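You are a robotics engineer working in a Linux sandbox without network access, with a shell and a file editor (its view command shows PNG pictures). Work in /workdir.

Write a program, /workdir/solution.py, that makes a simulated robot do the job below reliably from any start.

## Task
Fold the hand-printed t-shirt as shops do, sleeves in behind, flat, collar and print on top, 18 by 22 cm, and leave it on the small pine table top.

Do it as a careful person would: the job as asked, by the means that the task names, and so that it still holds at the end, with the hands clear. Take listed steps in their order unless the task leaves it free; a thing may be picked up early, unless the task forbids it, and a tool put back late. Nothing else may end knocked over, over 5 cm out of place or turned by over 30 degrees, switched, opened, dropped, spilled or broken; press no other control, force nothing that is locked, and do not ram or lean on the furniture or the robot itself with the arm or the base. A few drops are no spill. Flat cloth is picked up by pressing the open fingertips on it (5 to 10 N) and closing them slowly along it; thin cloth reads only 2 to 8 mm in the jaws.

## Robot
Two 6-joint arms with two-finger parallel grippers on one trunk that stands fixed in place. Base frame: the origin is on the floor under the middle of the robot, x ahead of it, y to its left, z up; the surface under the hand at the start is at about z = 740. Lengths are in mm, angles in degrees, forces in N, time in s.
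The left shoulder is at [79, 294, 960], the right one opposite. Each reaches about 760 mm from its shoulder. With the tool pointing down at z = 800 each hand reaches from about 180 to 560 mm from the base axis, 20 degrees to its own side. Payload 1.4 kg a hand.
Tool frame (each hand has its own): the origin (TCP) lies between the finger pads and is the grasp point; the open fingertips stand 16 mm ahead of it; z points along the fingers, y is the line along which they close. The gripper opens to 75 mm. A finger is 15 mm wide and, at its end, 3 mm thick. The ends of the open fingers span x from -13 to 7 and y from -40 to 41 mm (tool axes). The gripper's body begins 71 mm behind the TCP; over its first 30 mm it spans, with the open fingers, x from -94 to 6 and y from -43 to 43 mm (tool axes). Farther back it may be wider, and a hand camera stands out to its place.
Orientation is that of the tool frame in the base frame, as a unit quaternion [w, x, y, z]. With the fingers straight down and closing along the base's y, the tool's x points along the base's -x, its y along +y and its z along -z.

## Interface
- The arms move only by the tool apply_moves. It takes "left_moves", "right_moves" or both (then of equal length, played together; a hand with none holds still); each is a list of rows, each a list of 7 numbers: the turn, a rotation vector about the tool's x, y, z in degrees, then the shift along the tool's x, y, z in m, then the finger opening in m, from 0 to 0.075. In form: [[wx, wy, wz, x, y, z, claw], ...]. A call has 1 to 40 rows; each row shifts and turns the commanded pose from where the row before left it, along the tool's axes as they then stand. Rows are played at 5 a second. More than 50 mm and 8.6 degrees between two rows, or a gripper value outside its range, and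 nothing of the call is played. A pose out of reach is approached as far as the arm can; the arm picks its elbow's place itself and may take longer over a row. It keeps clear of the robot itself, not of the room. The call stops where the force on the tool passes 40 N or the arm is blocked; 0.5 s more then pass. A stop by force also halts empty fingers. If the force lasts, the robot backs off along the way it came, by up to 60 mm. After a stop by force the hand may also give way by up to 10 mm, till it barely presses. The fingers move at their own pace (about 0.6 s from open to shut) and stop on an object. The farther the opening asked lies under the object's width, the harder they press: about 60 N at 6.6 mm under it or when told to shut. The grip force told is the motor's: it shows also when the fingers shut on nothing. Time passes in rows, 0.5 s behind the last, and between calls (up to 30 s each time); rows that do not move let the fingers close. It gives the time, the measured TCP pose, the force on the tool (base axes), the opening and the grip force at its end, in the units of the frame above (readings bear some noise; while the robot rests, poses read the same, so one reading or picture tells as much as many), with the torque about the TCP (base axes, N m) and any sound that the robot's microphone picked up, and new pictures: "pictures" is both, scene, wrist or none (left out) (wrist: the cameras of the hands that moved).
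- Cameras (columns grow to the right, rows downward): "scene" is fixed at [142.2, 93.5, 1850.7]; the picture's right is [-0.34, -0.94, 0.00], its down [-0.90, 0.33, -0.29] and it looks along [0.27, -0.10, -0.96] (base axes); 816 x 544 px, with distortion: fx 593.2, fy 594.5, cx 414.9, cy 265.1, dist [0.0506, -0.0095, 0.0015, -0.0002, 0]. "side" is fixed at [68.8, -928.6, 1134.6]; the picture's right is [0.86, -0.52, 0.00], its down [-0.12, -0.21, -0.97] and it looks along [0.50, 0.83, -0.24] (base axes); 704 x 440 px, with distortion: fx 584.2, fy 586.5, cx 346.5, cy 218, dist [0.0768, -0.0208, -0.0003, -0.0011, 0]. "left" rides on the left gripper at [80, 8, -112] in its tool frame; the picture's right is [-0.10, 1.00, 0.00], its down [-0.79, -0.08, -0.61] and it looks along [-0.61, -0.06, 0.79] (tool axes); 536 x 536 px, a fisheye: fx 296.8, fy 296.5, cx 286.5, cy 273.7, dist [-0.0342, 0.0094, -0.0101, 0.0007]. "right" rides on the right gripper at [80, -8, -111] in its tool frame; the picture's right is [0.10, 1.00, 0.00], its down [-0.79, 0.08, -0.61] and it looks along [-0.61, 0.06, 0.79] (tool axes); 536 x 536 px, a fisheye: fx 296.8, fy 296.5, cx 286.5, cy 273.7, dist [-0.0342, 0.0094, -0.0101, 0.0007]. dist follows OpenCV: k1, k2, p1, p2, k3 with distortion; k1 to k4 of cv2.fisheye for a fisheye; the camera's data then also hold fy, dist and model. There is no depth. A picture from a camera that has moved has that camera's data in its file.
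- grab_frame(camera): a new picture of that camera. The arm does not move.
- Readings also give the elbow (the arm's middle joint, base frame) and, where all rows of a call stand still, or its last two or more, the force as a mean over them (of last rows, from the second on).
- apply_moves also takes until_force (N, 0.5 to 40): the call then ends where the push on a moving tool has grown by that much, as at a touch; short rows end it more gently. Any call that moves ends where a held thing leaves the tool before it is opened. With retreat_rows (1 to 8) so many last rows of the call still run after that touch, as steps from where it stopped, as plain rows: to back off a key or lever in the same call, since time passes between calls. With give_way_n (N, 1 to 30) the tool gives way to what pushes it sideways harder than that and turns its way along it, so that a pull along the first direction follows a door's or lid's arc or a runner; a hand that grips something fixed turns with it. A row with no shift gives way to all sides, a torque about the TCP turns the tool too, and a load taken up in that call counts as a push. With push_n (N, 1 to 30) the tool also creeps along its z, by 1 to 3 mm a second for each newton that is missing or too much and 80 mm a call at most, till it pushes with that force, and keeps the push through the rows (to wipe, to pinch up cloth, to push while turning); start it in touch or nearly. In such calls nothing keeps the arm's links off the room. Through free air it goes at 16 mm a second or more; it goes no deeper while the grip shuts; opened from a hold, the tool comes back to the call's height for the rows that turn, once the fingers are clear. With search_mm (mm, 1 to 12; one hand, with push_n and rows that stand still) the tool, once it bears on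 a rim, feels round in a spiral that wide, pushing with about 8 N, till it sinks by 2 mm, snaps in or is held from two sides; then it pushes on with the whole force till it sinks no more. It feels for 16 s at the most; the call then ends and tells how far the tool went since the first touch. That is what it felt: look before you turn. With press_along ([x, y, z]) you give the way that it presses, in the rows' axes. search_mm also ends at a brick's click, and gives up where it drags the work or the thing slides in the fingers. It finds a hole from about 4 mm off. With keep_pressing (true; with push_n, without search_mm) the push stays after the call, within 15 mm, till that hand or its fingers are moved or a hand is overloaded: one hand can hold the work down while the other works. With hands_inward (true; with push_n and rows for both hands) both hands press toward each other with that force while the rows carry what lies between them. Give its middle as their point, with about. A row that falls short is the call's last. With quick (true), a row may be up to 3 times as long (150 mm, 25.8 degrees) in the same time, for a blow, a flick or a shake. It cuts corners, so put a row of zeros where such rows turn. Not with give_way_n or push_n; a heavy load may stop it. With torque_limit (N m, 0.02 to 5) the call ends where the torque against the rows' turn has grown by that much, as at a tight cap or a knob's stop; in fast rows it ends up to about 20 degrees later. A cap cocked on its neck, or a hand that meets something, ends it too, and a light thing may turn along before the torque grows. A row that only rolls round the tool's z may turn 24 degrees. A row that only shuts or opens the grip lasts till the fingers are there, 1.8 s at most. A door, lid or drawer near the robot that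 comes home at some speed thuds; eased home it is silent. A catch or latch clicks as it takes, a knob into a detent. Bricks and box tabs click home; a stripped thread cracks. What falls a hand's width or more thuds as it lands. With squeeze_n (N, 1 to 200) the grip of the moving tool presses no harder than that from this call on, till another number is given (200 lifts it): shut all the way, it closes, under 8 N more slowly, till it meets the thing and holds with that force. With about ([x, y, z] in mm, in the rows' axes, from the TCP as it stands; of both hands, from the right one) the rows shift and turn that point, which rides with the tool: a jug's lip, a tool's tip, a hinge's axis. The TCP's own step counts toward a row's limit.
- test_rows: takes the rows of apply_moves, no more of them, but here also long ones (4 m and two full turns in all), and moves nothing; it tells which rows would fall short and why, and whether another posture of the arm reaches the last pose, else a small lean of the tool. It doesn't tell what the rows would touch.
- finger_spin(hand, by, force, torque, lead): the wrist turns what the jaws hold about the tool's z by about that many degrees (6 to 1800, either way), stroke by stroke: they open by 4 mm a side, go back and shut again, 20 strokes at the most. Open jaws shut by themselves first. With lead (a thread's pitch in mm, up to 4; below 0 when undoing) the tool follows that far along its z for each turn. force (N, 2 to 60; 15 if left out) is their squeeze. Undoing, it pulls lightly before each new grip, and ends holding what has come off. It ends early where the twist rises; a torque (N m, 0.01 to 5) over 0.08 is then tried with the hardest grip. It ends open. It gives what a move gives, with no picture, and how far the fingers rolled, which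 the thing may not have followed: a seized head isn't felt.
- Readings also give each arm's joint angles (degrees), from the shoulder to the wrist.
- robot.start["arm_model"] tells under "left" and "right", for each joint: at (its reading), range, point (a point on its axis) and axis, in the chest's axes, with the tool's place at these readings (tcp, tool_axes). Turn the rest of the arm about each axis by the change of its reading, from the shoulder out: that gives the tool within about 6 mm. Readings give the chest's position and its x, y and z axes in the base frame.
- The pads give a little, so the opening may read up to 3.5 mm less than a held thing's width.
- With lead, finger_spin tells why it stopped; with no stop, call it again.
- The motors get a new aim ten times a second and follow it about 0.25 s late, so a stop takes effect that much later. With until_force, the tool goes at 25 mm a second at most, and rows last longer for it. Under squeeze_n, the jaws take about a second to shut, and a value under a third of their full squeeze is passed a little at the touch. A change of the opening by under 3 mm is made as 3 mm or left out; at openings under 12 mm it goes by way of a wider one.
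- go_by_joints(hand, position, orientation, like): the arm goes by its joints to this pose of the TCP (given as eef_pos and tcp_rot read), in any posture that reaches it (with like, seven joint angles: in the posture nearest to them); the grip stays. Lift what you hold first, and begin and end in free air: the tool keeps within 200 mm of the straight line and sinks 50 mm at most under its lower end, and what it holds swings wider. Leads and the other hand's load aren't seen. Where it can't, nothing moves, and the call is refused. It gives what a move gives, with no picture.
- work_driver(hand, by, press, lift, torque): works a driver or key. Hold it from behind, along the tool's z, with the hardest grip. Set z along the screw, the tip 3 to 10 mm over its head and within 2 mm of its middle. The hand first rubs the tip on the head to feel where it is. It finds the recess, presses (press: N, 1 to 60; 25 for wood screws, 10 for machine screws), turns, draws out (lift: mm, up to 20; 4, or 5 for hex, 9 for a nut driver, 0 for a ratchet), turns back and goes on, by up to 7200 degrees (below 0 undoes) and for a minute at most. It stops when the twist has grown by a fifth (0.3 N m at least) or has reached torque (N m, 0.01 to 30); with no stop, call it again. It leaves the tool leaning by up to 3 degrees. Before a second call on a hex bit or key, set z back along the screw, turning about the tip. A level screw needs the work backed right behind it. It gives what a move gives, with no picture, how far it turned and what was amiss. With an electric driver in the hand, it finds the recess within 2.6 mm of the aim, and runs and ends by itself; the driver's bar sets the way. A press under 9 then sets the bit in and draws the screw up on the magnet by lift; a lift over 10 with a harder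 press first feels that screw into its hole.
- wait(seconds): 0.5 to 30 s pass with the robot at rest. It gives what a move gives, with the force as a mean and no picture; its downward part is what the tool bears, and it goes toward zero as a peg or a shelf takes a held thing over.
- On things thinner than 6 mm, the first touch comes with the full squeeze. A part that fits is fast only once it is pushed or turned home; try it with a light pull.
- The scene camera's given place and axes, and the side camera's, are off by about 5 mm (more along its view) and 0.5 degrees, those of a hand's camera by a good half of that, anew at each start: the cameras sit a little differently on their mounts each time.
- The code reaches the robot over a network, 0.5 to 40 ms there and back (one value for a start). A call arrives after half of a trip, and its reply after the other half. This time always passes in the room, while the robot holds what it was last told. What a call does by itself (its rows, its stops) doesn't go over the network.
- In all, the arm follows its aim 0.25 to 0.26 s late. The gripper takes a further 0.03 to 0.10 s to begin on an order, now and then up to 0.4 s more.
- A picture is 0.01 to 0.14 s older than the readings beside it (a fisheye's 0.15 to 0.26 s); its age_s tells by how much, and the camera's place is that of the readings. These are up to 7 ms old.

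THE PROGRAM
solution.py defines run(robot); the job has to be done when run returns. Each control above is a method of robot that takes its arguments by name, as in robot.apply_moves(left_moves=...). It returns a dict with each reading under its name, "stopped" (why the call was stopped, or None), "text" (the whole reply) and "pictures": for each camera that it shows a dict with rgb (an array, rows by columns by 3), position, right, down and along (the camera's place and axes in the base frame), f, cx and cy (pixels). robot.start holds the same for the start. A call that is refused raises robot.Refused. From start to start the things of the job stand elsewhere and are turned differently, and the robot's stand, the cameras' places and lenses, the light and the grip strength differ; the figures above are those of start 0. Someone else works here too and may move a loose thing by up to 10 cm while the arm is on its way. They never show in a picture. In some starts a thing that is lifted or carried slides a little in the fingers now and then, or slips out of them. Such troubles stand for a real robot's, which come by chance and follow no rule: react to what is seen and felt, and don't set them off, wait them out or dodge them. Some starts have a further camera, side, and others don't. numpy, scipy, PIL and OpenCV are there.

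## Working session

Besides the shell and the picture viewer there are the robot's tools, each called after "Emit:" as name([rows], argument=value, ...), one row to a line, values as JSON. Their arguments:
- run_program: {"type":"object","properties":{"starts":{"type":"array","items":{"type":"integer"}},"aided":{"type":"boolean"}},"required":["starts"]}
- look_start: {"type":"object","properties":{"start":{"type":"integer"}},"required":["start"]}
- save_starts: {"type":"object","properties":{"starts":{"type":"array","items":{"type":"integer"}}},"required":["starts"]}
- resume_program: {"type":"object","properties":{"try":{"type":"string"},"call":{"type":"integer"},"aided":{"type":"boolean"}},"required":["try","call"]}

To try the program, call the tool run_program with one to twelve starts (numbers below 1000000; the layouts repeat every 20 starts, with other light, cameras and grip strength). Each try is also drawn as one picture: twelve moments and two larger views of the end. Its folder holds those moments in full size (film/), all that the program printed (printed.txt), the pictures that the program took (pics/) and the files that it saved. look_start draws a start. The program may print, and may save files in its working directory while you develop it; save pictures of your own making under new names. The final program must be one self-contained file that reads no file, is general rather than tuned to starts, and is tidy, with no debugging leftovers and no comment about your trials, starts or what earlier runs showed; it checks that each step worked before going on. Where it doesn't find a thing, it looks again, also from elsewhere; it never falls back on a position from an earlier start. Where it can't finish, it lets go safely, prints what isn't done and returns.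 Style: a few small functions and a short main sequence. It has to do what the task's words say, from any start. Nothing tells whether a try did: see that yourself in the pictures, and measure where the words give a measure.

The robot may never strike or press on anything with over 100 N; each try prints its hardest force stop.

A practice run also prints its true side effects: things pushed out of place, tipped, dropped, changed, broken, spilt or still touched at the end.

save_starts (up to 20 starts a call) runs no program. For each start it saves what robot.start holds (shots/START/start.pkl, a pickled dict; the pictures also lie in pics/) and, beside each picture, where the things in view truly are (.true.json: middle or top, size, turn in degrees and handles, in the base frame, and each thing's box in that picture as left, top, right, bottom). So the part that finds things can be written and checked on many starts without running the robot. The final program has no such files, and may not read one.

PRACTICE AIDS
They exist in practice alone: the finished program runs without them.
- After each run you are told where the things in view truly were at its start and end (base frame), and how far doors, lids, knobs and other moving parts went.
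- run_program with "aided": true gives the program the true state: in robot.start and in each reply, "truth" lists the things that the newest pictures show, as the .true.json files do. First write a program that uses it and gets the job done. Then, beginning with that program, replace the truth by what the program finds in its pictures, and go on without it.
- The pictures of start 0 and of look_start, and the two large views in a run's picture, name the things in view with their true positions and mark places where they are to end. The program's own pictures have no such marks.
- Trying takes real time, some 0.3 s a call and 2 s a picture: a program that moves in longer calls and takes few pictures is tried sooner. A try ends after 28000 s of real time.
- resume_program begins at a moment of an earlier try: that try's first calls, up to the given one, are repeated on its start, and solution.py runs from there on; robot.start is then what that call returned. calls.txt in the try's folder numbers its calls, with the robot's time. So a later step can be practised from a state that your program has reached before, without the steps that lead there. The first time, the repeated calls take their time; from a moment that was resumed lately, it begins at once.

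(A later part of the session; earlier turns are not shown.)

View /workdir/dev/m0.png

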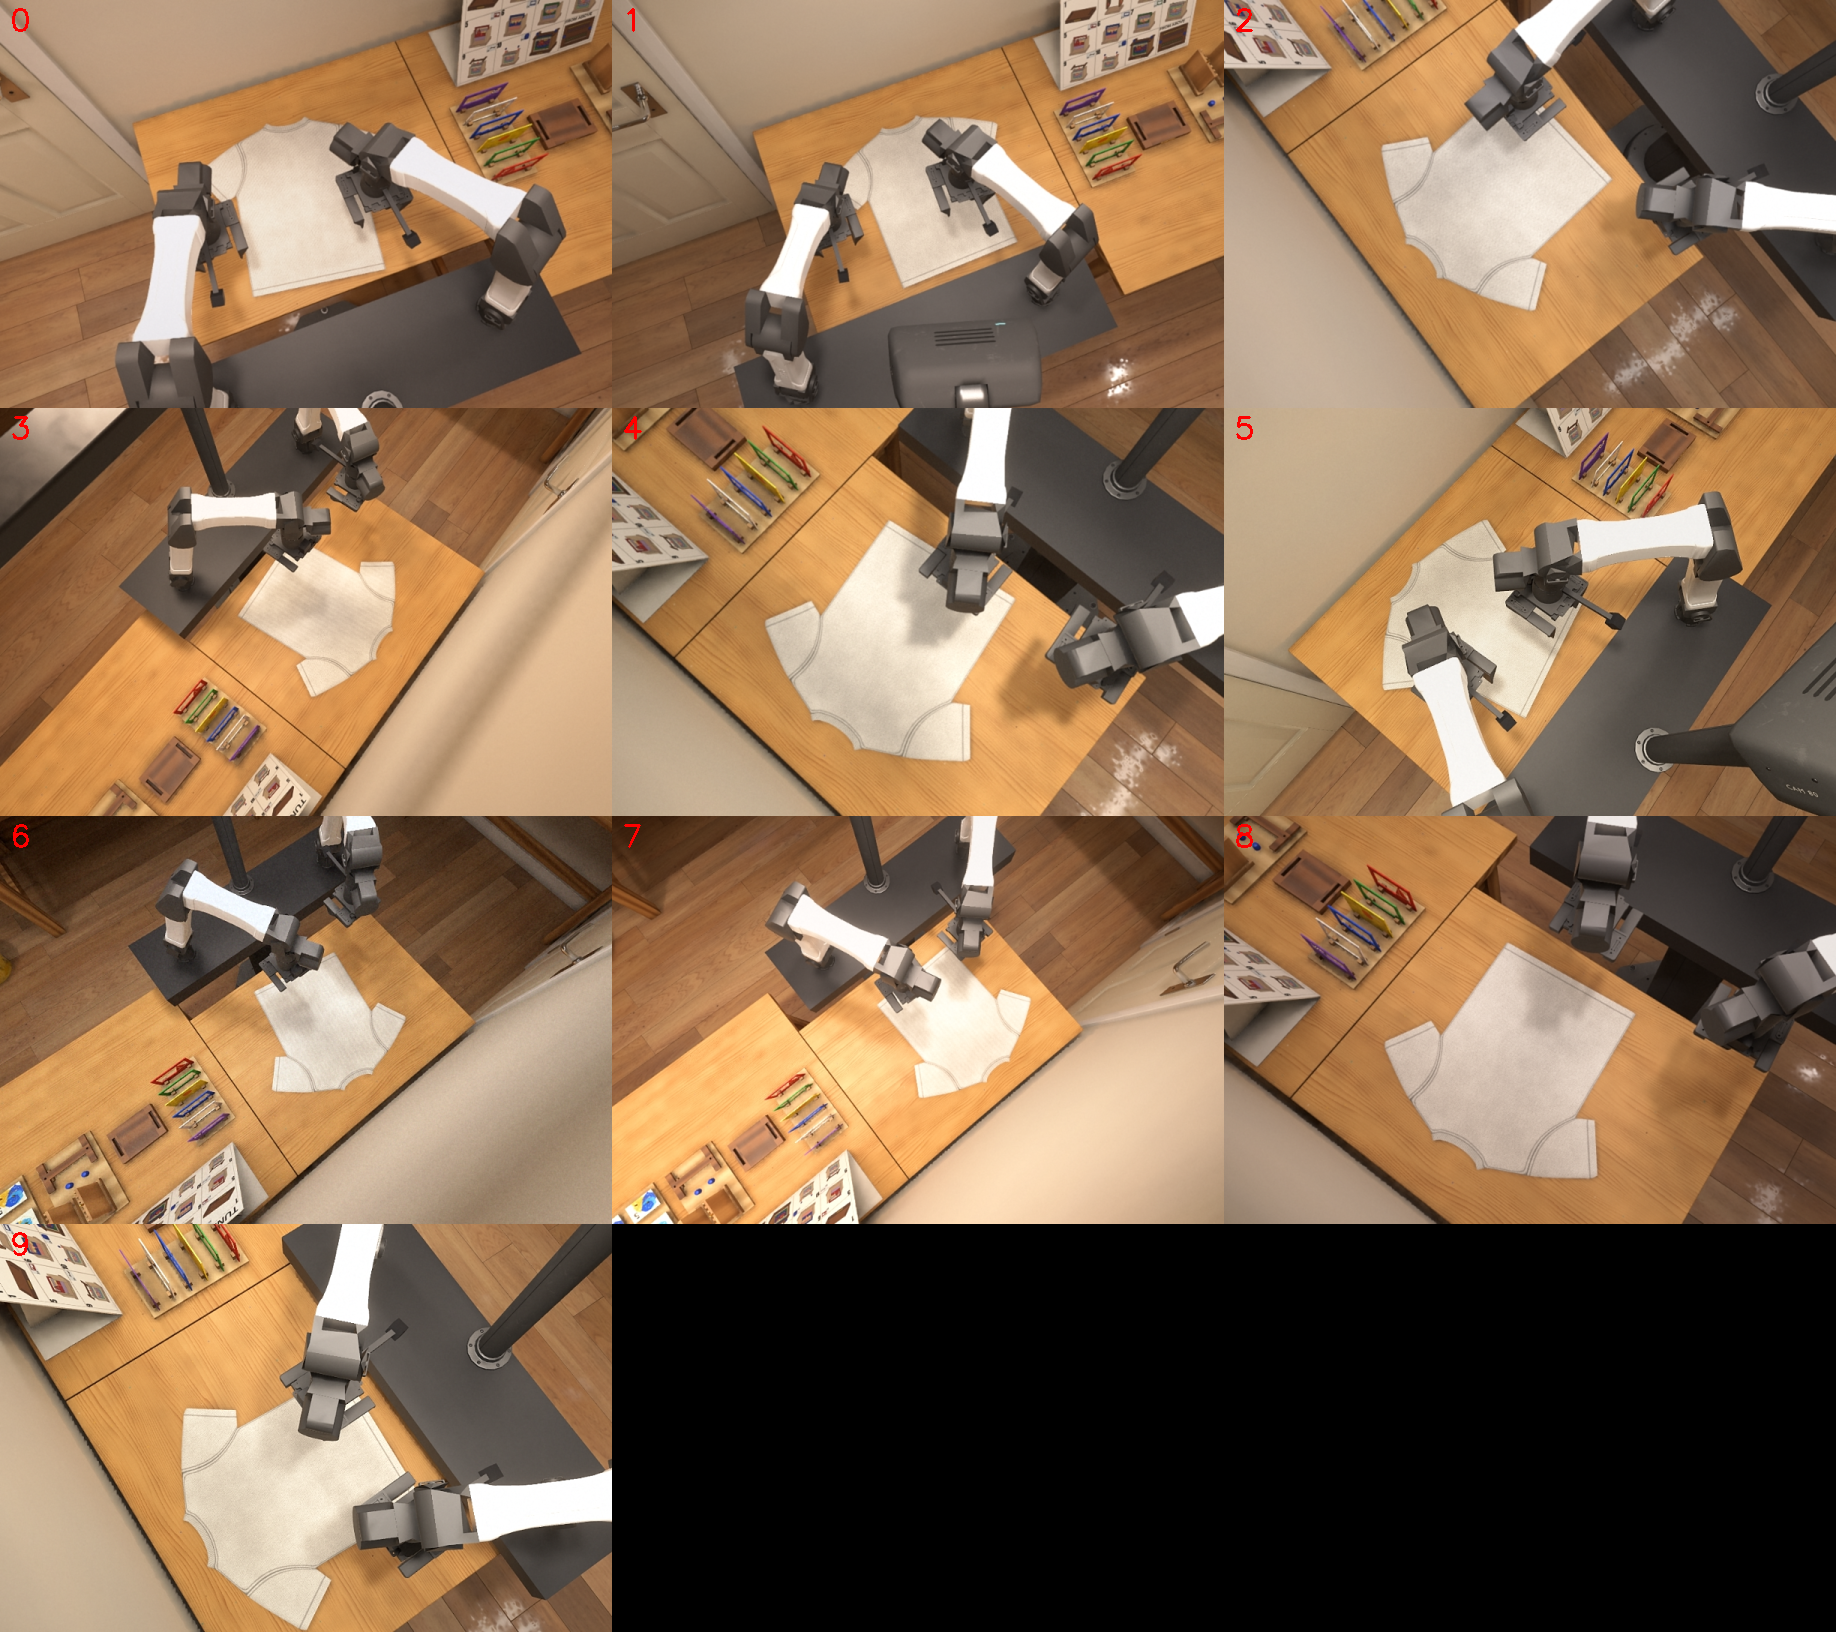

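View /workdir/dev/m1.png

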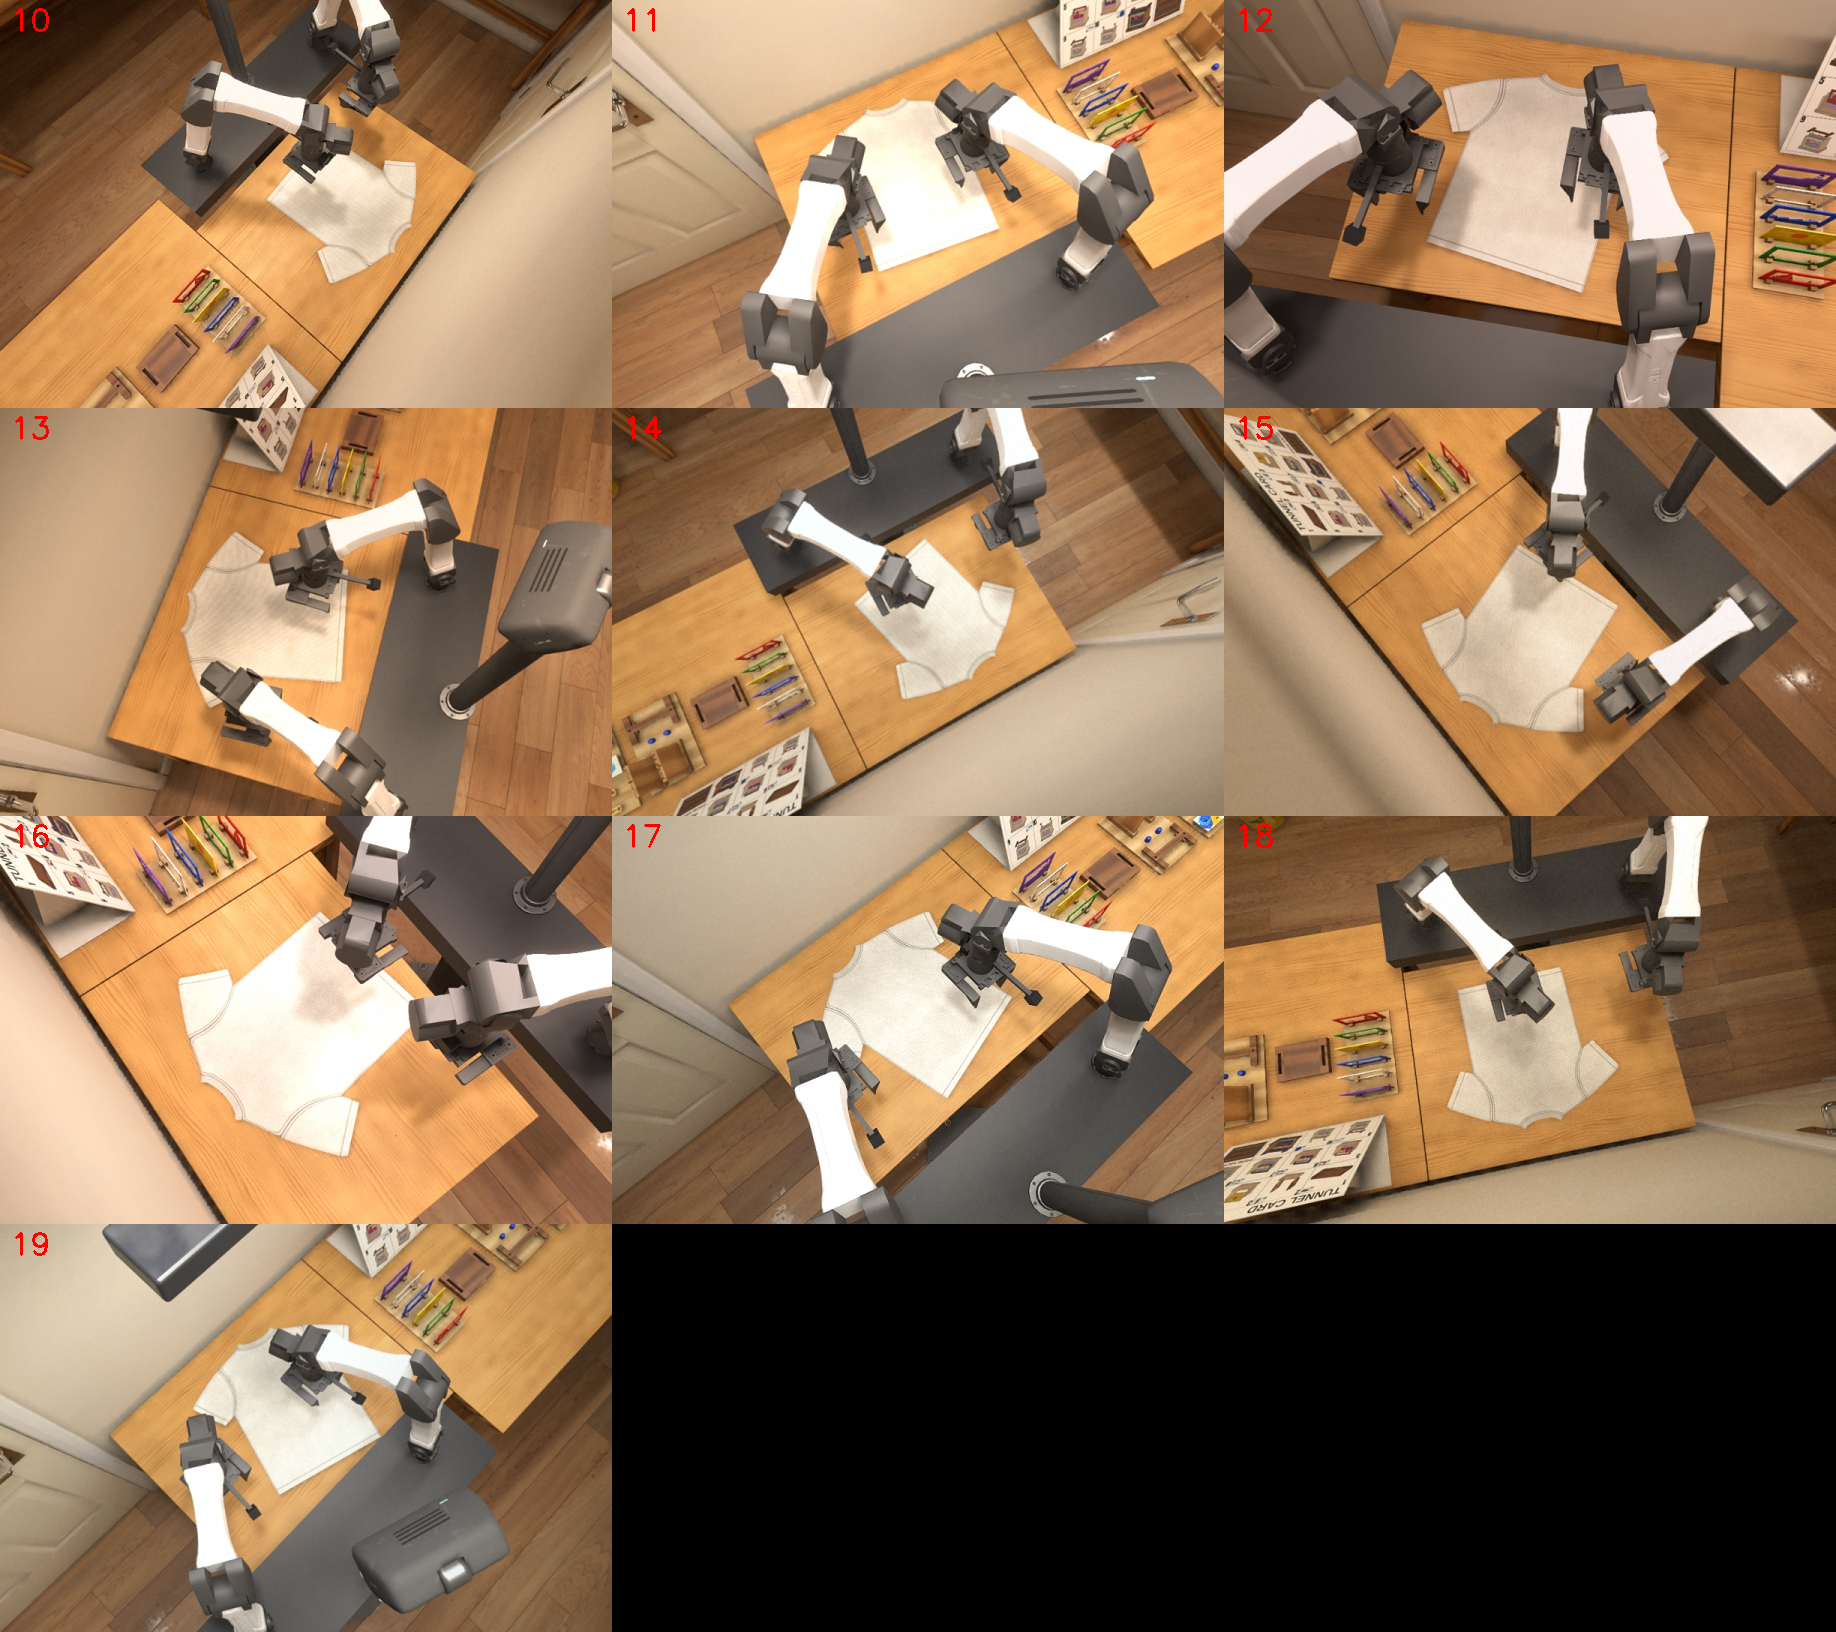

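```bash
cd /workdir; python3 -c "
import json,pickle,numpy as np
for i in range(20):
    t=json.load(open(f'shots/{i}/pics/000_scene.true.json'))
    T=[x for x in t['things'] if 'pine' in x['name']][0]
    S=[x for x in t['things'] if 'shirt' in x['name']][0]
    c=np.array(S['own_corners'])[:,:2]; n=np.array(S['neck'][:2]); h=(c[0]+c[1])/2
    d=n-h
    print(i,T['top'],T['size'],T['yaw'],'hem',h,'yaw %.1f len %.0f hemw %.0f sl %.0f'%(np.degrees(np.arctan2(d[1],d[0])),np.linalg.norm(d),np.linalg.norm(c[0]-c[1]),np.linalg.norm(c[2]-c[3])), [x['name'] for x in t['things'][2:]])
"
```

```text
0 [520.0, -39.0, 740.0] [768.0, 610.0] -90.0 hem [250.   19.5] yaw -8.3 len 435 hemw 332 sl 504 ['red boat layer']
1 [470.0, -139.0, 740.0] [768.0, 610.0] -90.0 hem [ 207.  -160.5] yaw 1.0 len 434 hemw 333 sl 504 []
2 [570.0, -189.0, 740.0] [768.0, 610.0] -90.0 hem [ 332.5 -235. ] yaw 5.5 len 435 hemw 334 sl 504 ['red boat layer']
3 [470.0, -39.0, 740.0] [768.0, 610.0] -90.0 hem [ 210.  -105.5] yaw 6.3 len 435 hemw 333 sl 504 []
4 [520.0, -89.0, 740.0] [768.0, 610.0] -90.0 hem [ 281.5 -177. ] yaw 7.7 len 434 hemw 333 sl 504 []
5 [470.0, -39.0, 740.0] [768.0, 610.0] -90.0 hem [247. -48.] yaw 11.8 len 435 hemw 333 sl 504 []
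6 [520.0, -39.0, 740.0] [768.0, 610.0] -90.0 hem [290. -28.] yaw -9.8 len 434 hemw 333 sl 504 []
7 [470.0, -139.0, 740.0] [768.0, 610.0] -90.0 hem [253. -93.] yaw 2.0 len 434 hemw 332 sl 504 []
8 [570.0, -139.0, 740.0] [768.0, 610.0] -90.0 hem [ 326. -209.] yaw 3.6 len 435 hemw 333 sl 504 []
9 [420.0, -39.0, 740.0] [768.0, 610.0] -90.0 hem [206.5  14. ] yaw -4.0 len 434 hemw 333 sl 505 []
10 [470.0, -89.0, 740.0] [768.0, 610.0] -90.0 hem [262.  -81.5] yaw 2.7 len 434 hemw 333 sl 505 []
11 [470.0, -139.0, 740.0] [768.0, 610.0] -90.0 hem [259.  -73.5] yaw -6.5 len 435 hemw 333 sl 504 []
12 [520.0, -89.0, 740.0] [768.0, 610.0] -90.0 hem [285.  -38.5] yaw -9.1 len 434 hemw 333 sl 504 ['red boat layer', 'green dune layer', 'yellow sky layer', 'blue wave layer']
13 [470.0, -89.0, 740.0] [768.0, 610.0] -90.0 hem [ 269.  -158.5] yaw 11.2 len 434 hemw 333 sl 504 []
14 [470.0, -39.0, 740.0] [768.0, 610.0] -90.0 hem [251.5 -70. ] yaw 15.2 len 435 hemw 334 sl 505 []
15 [470.0, 11.0, 740.0] [768.0, 610.0] -90.0 hem [256.  -55.5] yaw 16.7 len 434 hemw 333 sl 504 []
16 [520.0, -39.0, 740.0] [768.0, 610.0] -90.0 hem [ 269.5 -120. ] yaw 7.4 len 434 hemw 333 sl 505 []
17 [520.0, -89.0, 740.0] [768.0, 610.0] -90.0 hem [ 291.5 -140.5] yaw 15.4 len 434 hemw 333 sl 504 ['red boat layer']
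18 [470.0, -39.0, 740.0] [768.0, 610.0] -90.0 hem [ 244. -103.] yaw 2.4 len 434 hemw 332 sl 504 []
19 [420.0, -139.0, 740.0] [768.0, 610.0] -90.0 hem [ 217.5 -122. ] yaw -15.9 len 434 hemw 333 sl 505 []
```

```bash
cd /workdir; cat > dev/geo.py <<'EOF'
import numpy as np, cv2, json, pickle
def project(cam, P):
    P=np.asarray(P,float); d=P-np.asarray(cam['position'])
    x=d@np.asarray(cam['right']); y=d@np.asarray(cam['down']); z=d@np.asarray(cam['along'])
    k=cam['dist']
    if cam['model']=='fisheye':
        r=np.hypot(x,y)+1e-9; t=np.arctan2(r,z); td=t*(1+k[0]*t**2+k[1]*t**4+k[2]*t**6+k[3]*t**8)
        a,b=x/r*td,y/r*td
    else:
        x,y=x/z,y/z; r2=x*x+y*y; g=1+k[0]*r2+k[1]*r2**2+k[4]*r2**3
        a=x*g+2*k[2]*x*y+k[3]*(r2+2*x*x); b=y*g+k[2]*(r2+2*y*y)+2*k[3]*x*y
    return np.stack([cam['f']*a+cam['cx'],cam['fy']*b+cam['cy']],-1)
def truth(i):
    t=json.load(open(f'/workdir/shots/{i}/pics/000_scene.true.json'))
    T=[x for x in t['things'] if 'pine' in x['name']][0]
    S=[x for x in t['things'] if 'shirt' in x['name']][0]
    return T,S
def start(i): return pickle.load(open(f'/workdir/shots/{i}/start.pkl','rb'))
EOF
python3 - <<'EOF'
import sys; sys.path.insert(0,'/workdir/dev')
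from geo import *
out=[]
for i in (8,4):
    T,S=truth(i); cam=start(i)['pictures']['scene']
    c=np.array(S['own_corners'])[:,:2]; n=np.array(S['neck'][:2]); h=(c[0]+c[1])/2; d=(n-h)/np.linalg.norm(n-h); e=np.array([-d[1],d[0]])
    print((c-h)@d,(c-h)@e)
    U,V=np.meshgrid(np.arange(500,-50,-1/1.5),np.arange(300,-300,-1/1.5),indexing='ij')
    P=np.dstack([h[0]+U*d[0]+V*e[0],h[1]+U*d[1]+V*e[1],0*U+742])
    m=project(cam,P).astype(np.float32)
    im=cv2.remap(cam['rgb'][...,::-1].copy(),m[...,0],m[...,1],cv2.INTER_CUBIC)
    for u in range(0,501,50): cv2.line(im,(0,int((500-u)*1.5)),(900,int((500-u)*1.5)),(255,0,0),1)
    for v in range(-250,251,50): cv2.line(im,(int((300-v)*1.5),0),(int((300-v)*1.5),900),(255,0,0),1)
    out.append(im)
cv2.imwrite('/workdir/dev/a.png',np.hstack(out))
s=start(0)['pictures']['side']['rgb'][...,::-1]
cv2.imwrite('/workdir/dev/b.png',cv2.resize(s[50:380,70:420],None,fx=3,fy=3,interpolation=cv2.INTER_CUBIC))
EOF
```

```text
[-3.26557607e-01  3.26557607e-01  3.46314343e+02  3.46022281e+02] [-166.30061142  166.30061142  251.98288844 -251.97138994]
[ 2.67616957e-01 -2.67616957e-01  3.46250876e+02  3.45890601e+02] [-166.5268098   166.5268098   252.02496017 -252.44393897]
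```

View /workdir/dev/a.png

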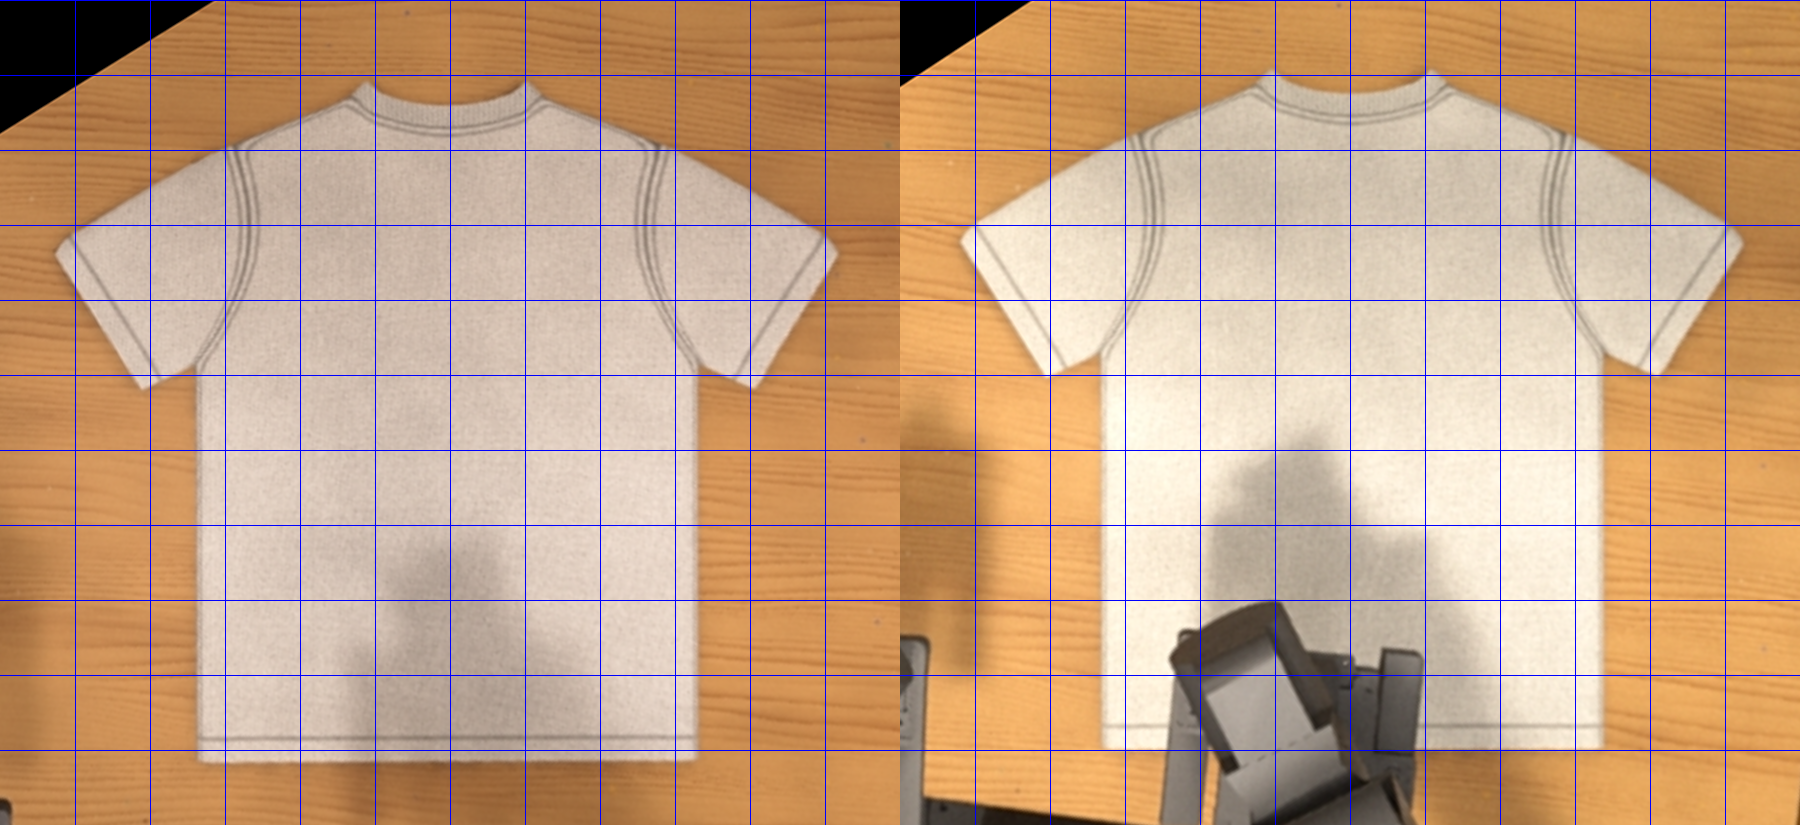

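View /workdir/dev/b.png

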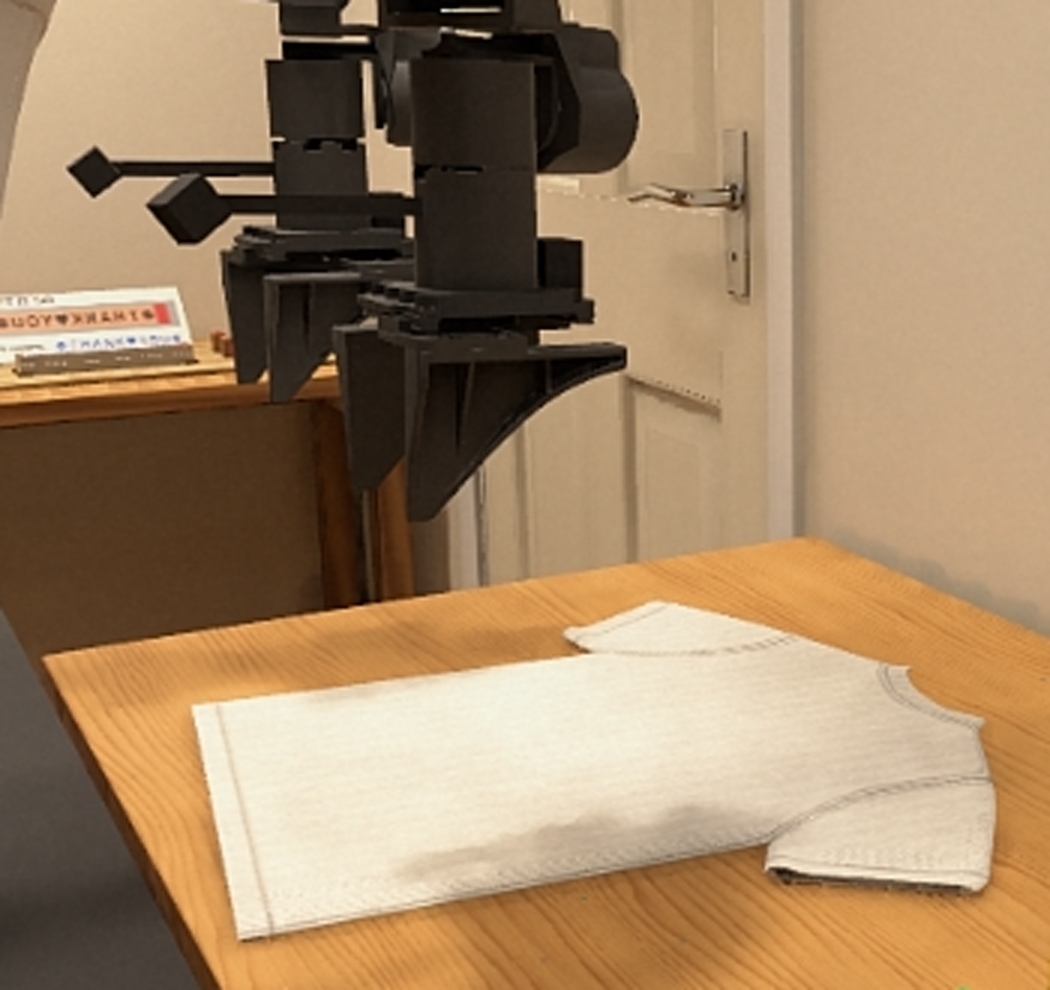

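```bash
cd /workdir; cat > dev/kin.py <<'EOF'
import numpy as np
from scipy.spatial.transform import Rotation as Rot
from scipy.optimize import least_squares
J=[0,1,3,4,5,6]
def fk(m,q,allp=False):
    R=np.eye(3); t=np.zeros(3); pts=[]
    for i,a in zip(J,q):
        p=np.array(m['point'][i]); ax=np.array(m['axis'][i]); ax=ax/np.linalg.norm(ax)
        pts.append(R@p+t+[0,0,960])
        r=Rot.from_rotvec(ax*np.radians(a-m['at'][i])).as_matrix()
        t=t+R@(p-r@p); R=R@r
    P=R@np.array(m['tcp'])+t+[0,0,960]; A=R@np.array(m['tool_axes']).T
    return (P,A,pts) if allp else (P,A)
def ik(m,P,A,q0=None):
    lo=np.array([m['range'][i][0] for i in J]); hi=np.array([m['range'][i][1] for i in J])
    q0=np.array([m['at'][i] for i in J]) if q0 is None else q0
    def f(q):
        p,a=fk(m,q); return np.r_[p-P,200*Rot.from_matrix(a@A.T).as_rotvec()]
    s=least_squares(f,np.clip(q0,lo+.01,hi-.01),bounds=(lo,hi)); return s.x,np.linalg.norm(s.fun)
def tool(yaw,tilt):
    return Rot.from_euler('z',yaw,degrees=True).as_matrix()@Rot.from_euler('y',-tilt,degrees=True).as_matrix()@np.diag([-1,1,-1.])
EOF
python3 - <<'EOF'
import sys; sys.path.insert(0,'/workdir/dev')
from geo import *; from kin import *
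np.set_printoptions(precision=1,suppress=True)
m=start(0)['arm_model']['left']
print(fk(m,[0,0,90,90,90,0],True))
for tilt in (-20,0,15,30,40):
  for z in (756,830,900):
    ok=[]
    for r in range(100,760,10):
        q,e=ik(m,np.array([60+r,300,z]),tool(0,tilt))
        if e<1: ok.append((r,q))
    print(tilt,z,ok[0],ok[-1])
EOF
```

```text
(array([ 281. ,  300. , 1043.6]), array([[-1., -0.,  0.],
       [-0.,  1., -0.],
       [-0., -0., -1.]]), [array([ 60. , 300. , 919.1]), array([ 80., 300., 960.]), array([  80.,  300., 1224.]), array([ 325.,  300., 1284.]), array([ 364.6,  300.1, 1210. ]), array([ 325. ,  300. , 1174.7])])
-20 756 (100, array([  0. ,  24.3, 147.4,  28.3,  90. ,  -0. ])) (400, array([ 0. , 76.8, 39.3, 84. , 90. ,  0. ]))
-20 830 (100, array([  0. ,   6.2, 143.6,  50.2,  90. ,  -0. ])) (380, array([ 0. , 62.7, 50.3, 87. , 90. ,  0. ]))
-20 900 (100, array([  0. ,  -4.9, 135. ,  69.8,  90. ,  -0. ])) (330, array([ 0. , 44.2, 68.3, 87.5, 90. ,  0. ]))
0 756 (100, array([  0. ,   3.2, 164.9,  12. ,  90. ,  -0. ])) (490, array([ 0. , 82.4, 21.1, 76.6, 90. ,  0. ]))
0 830 (100, array([  0. , -19.1, 156.3,  42.8,  90. ,  -0. ])) (480, array([ 0. , 75.5, 18.2, 86.3, 90. ,  0. ]))
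0 900 (100, array([  0. , -27.7, 143.6,  64. ,  90. ,  -0. ])) (450, array([ 0. , 58.6, 35.4, 86. , 90. ,  0. ]))
15 756 (120, array([  0. ,  -8.9, 173.9,  -0. ,  90. ,  -0. ])) (550, array([ 0. , 78.2, 28.9, 57.9, 90. ,  0. ]))
15 830 (100, array([ -0. , -42.6, 165. ,  42.6,  90. ,  -0. ])) (540, array([ 0. , 70.9, 26.7, 67.4, 90. ,  0. ]))
15 900 (100, array([ -0. , -46.6, 149.9,  61.8,  90. ,  -0. ])) (520, array([ 0. , 64. , 24.2, 76.8, 90. ,  0. ]))
30 756 (190, array([  0. ,   0.8, 173.4, -24.3,  90. ,  -0. ])) (610, array([ 0. , 77.4, 33.6, 39. , 90. ,  0. ]))
30 830 (100, array([ -0. , -73.5, 171.5,  52. ,  90. ,  -0. ])) (610, array([ 0. , 78.9, 13.7, 57.2, 90. ,  0. ]))
30 900 (100, array([ -0. , -67.8, 155.3,  62.4,  90. ,  -0. ])) (590, array([ 0. , 70.8, 13.7, 65.4, 90. ,  0. ]))
40 756 (230, array([  0. ,  12. , 173.9, -45.9,  90. ,  -0. ])) (650, array([ 0. , 79.8, 32.7, 27.5, 90. ,  0. ]))
40 830 (120, array([ -0., -87., 175.,  52.,  90.,  -0.])) (650, array([ 0. , 78.4, 18.7, 42.9, 90. ,  0. ]))
40 900 (100, array([ -0. , -83.2, 158.2,  64.9,  90. ,  -0. ])) (630, array([ 0. , 65.8, 27.9, 46.3, 90. ,  0. ]))
```

```bash
cd /workdir; cat > dev/lib0.py <<'EOF'
import time, pickle
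import numpy as np, cv2
from scipy.spatial.transform import Rotation as Rot, Slerp
np.set_printoptions(precision=1, suppress=True, linewidth=200)
HANDS=('left','right')
BASE={'left':np.array([60.,300.]),'right':np.array([60.,-300.])}
def tool(yaw,tilt=0,az=None):
    az=yaw if az is None else az
    a=np.radians(az)
    return Rot.from_rotvec(np.radians(tilt)*np.array([np.sin(a),-np.cos(a),0]))*Rot.from_euler('z',yaw,degrees=True)*Rot.from_matrix(np.diag([-1,1,-1.]))
def qrot(q): return Rot.from_quat([q[1],q[2],q[3],q[0]])
class Rig:
    def __init__(s,robot):
        s.robot=robot; s.r=robot.start; s.t0=time.time(); s.n=0
        s.cmd={h:s.pose(h) for h in HANDS}; s.gap={h:float(s.r[h+'_finger_gap']) for h in HANDS}
    def pose(s,h): return np.array(s.r[h+'_eef_pos'],float),qrot(s.r[h+'_tcp_rot'])
    def log(s,tag,hands=HANDS):
        r=s.r
        print('[%s] t=%.1f real=%.0f stop=%s'%(tag,r['time'],time.time()-s.t0,r['stopped']))
        for h in hands:
            p,R=s.pose(h)
            print('   ',h,'pos',p,'err',p-s.cmd[h][0],'rerr',np.degrees((R*s.cmd[h][1].inv()).as_rotvec()),'F',r[h+'_wrist_force'],'M',r[h+'_moment'],'gap',r[h+'_finger_gap'],'grip',r[h+'_grip_force'],'q',r[h+'_joint angles'])
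    def play(s,paths,tag='',**kw):
        n=max(len(p) for p in paths.values()); args={}
        for h,path in paths.items():
            path=list(path)+[path[-1]]*(n-len(path)); rows=[]; p0,R0=s.cmd[h]
            for p,R,g in path:
                rows.append([float(x) for x in (*np.degrees((R0.inv()*R).as_rotvec()),*(R0.inv().apply(p-p0)/1000),g/1000)]); p0,R0=np.array(p,float),R
            args[h+'_moves']=rows; s.cmd[h]=(p0,R0); s.gap[h]=g
        s.r=s.robot.apply_moves(**args,**kw); s.n+=1
        s.log('%d %s'%(s.n,tag),list(paths))
        return s.r
    def move(s,goals,step=40,turn=8,tag='',**kw):
        n=1
        for h,(p,R,g) in goals.items():
            p0,R0=s.cmd[h]; R=R0 if R is None else R
            n=max(n,int(np.ceil(np.linalg.norm(p-p0)/step)),int(np.ceil(np.degrees((R0.inv()*R).magnitude())/turn)))
        paths={}
        for h,(p,R,g) in goals.items():
            p0,R0=s.cmd[h]; R=R0 if R is None else R; w=(R0.inv()*R).as_rotvec(); g=s.gap[h] if g is None else g
            paths[h]=[(p0+(np.array(p,float)-p0)*k/n,R0*Rot.from_rotvec(w*k/n),g) for k in range(1,n+1)]
        return s.play(paths,tag=tag,**kw)
def shirt_truth(r):
    S=[x for x in r['truth'] if 'shirt' in x['name']][0]
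    c=np.array(S['own_corners'])[:,:2]; n=np.array(S['neck'][:2]); h=(c[0]+c[1])/2; d=(n-h)/np.linalg.norm(n-h)
    return h,d,np.array([-d[1],d[0]])
V=lambda *a: np.array(a,float)
EOF
cat > dev/e1.py <<'EOF'
def run(robot):
    g=Rig(robot)
    print(robot.start['truth'])
    h,d,e=shirt_truth(robot.start)
    at=lambda u,v,z: np.r_[h+u*d+v*e,z]
    g.move({'left':(V(200,520,1000),tool(50),75),'right':(V(200,-520,1000),tool(-50),75)},tag='park',pictures='scene')
    print(g.r['text'])
    for i in range(2):
        g.play({k:[(*g.cmd[k],75)] for k in HANDS},tag='still')
    yaw=np.degrees(np.arctan2(d[1],d[0]))
    g.move({'right':(at(25,-135,900),tool(yaw),50)},tag='over')
    g.move({'right':(at(25,-135,790),tool(yaw),50)},tag='over',pictures='both')
    g.move({'right':(at(25,-135,735),None,None)},step=5,tag='touch',until_force=6)
    print(g.r['text'])
    g.cmd['right']=g.pose('right')
    p,R=g.cmd['right']
    g.play({'right':[(p,R,50)]*5},tag='press',push_n=7,pictures='wrist')
    print(g.r['text'])
    g.play({'right':[(p,R,x) for x in np.linspace(45,0,10)]+[(p,R,0)]*2},tag='close',push_n=7,pictures='both')
    print(g.r['text'])
    robot.grab_frame(camera='side')
    g.cmd['right']=g.pose('right')
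    g.move({'right':(at(25,-100,830),None,None)},step=10,tag='lift',pictures='both')
    print(g.r['text'])
    robot.grab_frame(camera='side')
    g.move({'right':(at(25,-35,775),None,None)},step=10,tag='down',pictures='both')
    robot.grab_frame(camera='side')
    g.move({'right':(at(25,-35,775),None,40)},step=10,tag='open')
    g.move({'right':(at(25,-35,900),None,40)},step=20,tag='up',pictures='both')
    robot.grab_frame(camera='side')
    print(g.r['truth'])
EOF
cat dev/lib0.py dev/e1.py > solution.py
```

```text
(no output)
```

Emit:
run_program(starts=[0], aided=true)

```text
start 0: the program ran to its end; ended at 24 s after 16 calls; force stops 0; side effects: none; picture: runs/002_start0/film.png
truly, at the start (base frame, mm): small pine table top top [520.0, -39.0, 740.0], turned -90.0 degrees; hand-printed t-shirt middle [479.0, -14.0, 742.0], its own corners (two of the hem, then the upper outer ends) [[226.0, -145.0, 742.0], [274.0, 184.0, 742.0], [629.0, 219.0, 743.0], [556.0, -280.0, 743.0]], the middle of its top edge [680.0, -43.0, 742.0], 100% lying open; red boat layer middle [345.0, -549.0, 791.0], turned -90.0 degrees
truly, at the end (base frame, mm): small pine table top top [520.0, -39.0, 740.0], turned -90.0 degrees; hand-printed t-shirt middle [469.0, -12.0, 744.0], its own corners (two of the hem, then the upper outer ends) [[245.0, -37.0, 752.0], [263.0, 169.0, 742.0], [619.0, 215.0, 742.0], [519.0, -269.0, 742.0]], the middle of its top edge [668.0, -48.0, 742.0], 93% lying open
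4, 0.04, -0.01]
right_finger_gap: 5.9
right_grip_force: 0.9
right_joint angles: [36.4, 26.9, 0.0, 127.8, 23.0, 87.4, 44.9]
right_elbow: [172.0, -217.0, 1194.9]
right joints allow a turn about the tool's z of: [70.0, -150.0]
chest position: [-0.0, -0.0, 959.9]
chest axes: [[1.0, 0.0, 0.0], [0.0, 1.0, 0.0], [0.0, 0.0, 1.0]]
stopped in row 9 (right hand): the held thing left the tool; the commanded pose is now the measured one
[9 lift] t=18.4 real=67 stop=None
    right pos [258.9 -85.8 823.7] err [-1.5 -2.7 -6.3] rerr [-0.7  0.3  0.1] F [1.3, 0.0, -0.7] M [0.09, 0.01, 0.02] gap 3.1 grip 43.9 q [39.5, 19.1, 0.0, 120.1, 39.1, 87.9, 47.9]
time: 18.4
left_eef_pos: [201.9, 520.4, 999.1]
left_tcp_rot: [0.001, -0.424, 0.906, 0.004]
left_wrist_force: [-0.6, -0.4, -0.2]
left_moment: [-0.01, 0.03, -0.02]
left_finger_gap: 75.0
left_grip_force: 0.0
left_joint angles: [-56.1, 7.2, 0.0, 92.5, 80.0, 90.2, -5.9]
left_elbow: [89.9, 344.1, 1222.0]
right_eef_pos: [258.9, -85.8, 823.7]
right_tcp_rot: [-0.002, 0.072, 0.997, 0.024]
right_wrist_force: [1.3, 0.0, -0.7]
right_moment: [0.09, 0.01, 0.02]
right_finger_gap: 3.1
right_grip_force: 43.9
right_joint angles: [39.5, 19.1, 0.0, 120.1, 39.1, 87.9, 47.9]
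right_elbow: [141.9, -232.0, 1209.1]
right joints allow a turn about the tool's z of: [70.0, -180.0]
chest position: [-0.0, -0.0, 959.9]
chest axes: [[1.0, 0.0, 0.0], [0.0, 1.0, 0.0], [0.0, 0.0, 1.0]]
[10 down] t=20.8 real=84 stop=None
    right pos [268.4 -21.8 775.6] err [-1.3 -3.1  0.6] rerr [-0.5 -0.1 -0. ] F [-0.6, -0.7, 0.6] M [0.0, 0.04, 0.07] gap 3.1 grip 43.7 q [46.4, 34.2, 0.0, 109.8, 33.6, 88.2, 54.8]
[11 open] t=21.8 real=92 stop=None
    right pos [268.4 -21.8 774.8] err [-1.3 -3.1 -0.2] rerr [-0.6  0.   0.1] F [-2.1, -1.1, -0.5] M [-0.04, -0.01, 0.0] gap 40.1 grip 0.0 q [46.3, 34.3, 0.0, 109.9, 33.6, 88.1, 54.7]
[12 up] t=23.8 real=99 stop=None
    right pos [269.  -21.2 891.9] err [-0.7 -2.5 -8.1] rerr [-1.   0.4  0. ] F [0.4, 0.6, -1.0] M [0.04, -0.01, 0.0] gap 40.1 grip 0.0 q [46.4, 22.8, 0.0, 97.4, 58.1, 88.2, 54.8]
[{'name': 'small pine table top', 'top': [520.0, -39.0, 740.0], 'size': [768.0, 610.0], 'yaw': -90.0}, {'name': 'hand-printed t-shirt', 'centre': [469.0, -12.0, 744.0], 'corners': [[263.0, 169.0, 742.0], [507.0, -273.0, 742.0], [672.0, -105.0, 742.0], [610.0, 224.0, 743.0]], 'top_z': 773.0, 'own_corners': [[245.0, -37.0, 752.0], [263.0, 169.0, 742.0], [619.0, 215.0, 742.0], [519.0, -269.0, 742.0]], 'lies_open': 0.93, 'neck': [668.0, -48.0, 742.0]}]
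```

```bash
cd /workdir; ls
```

```text
dev
pics
runs
shots
solution.py
start0
```

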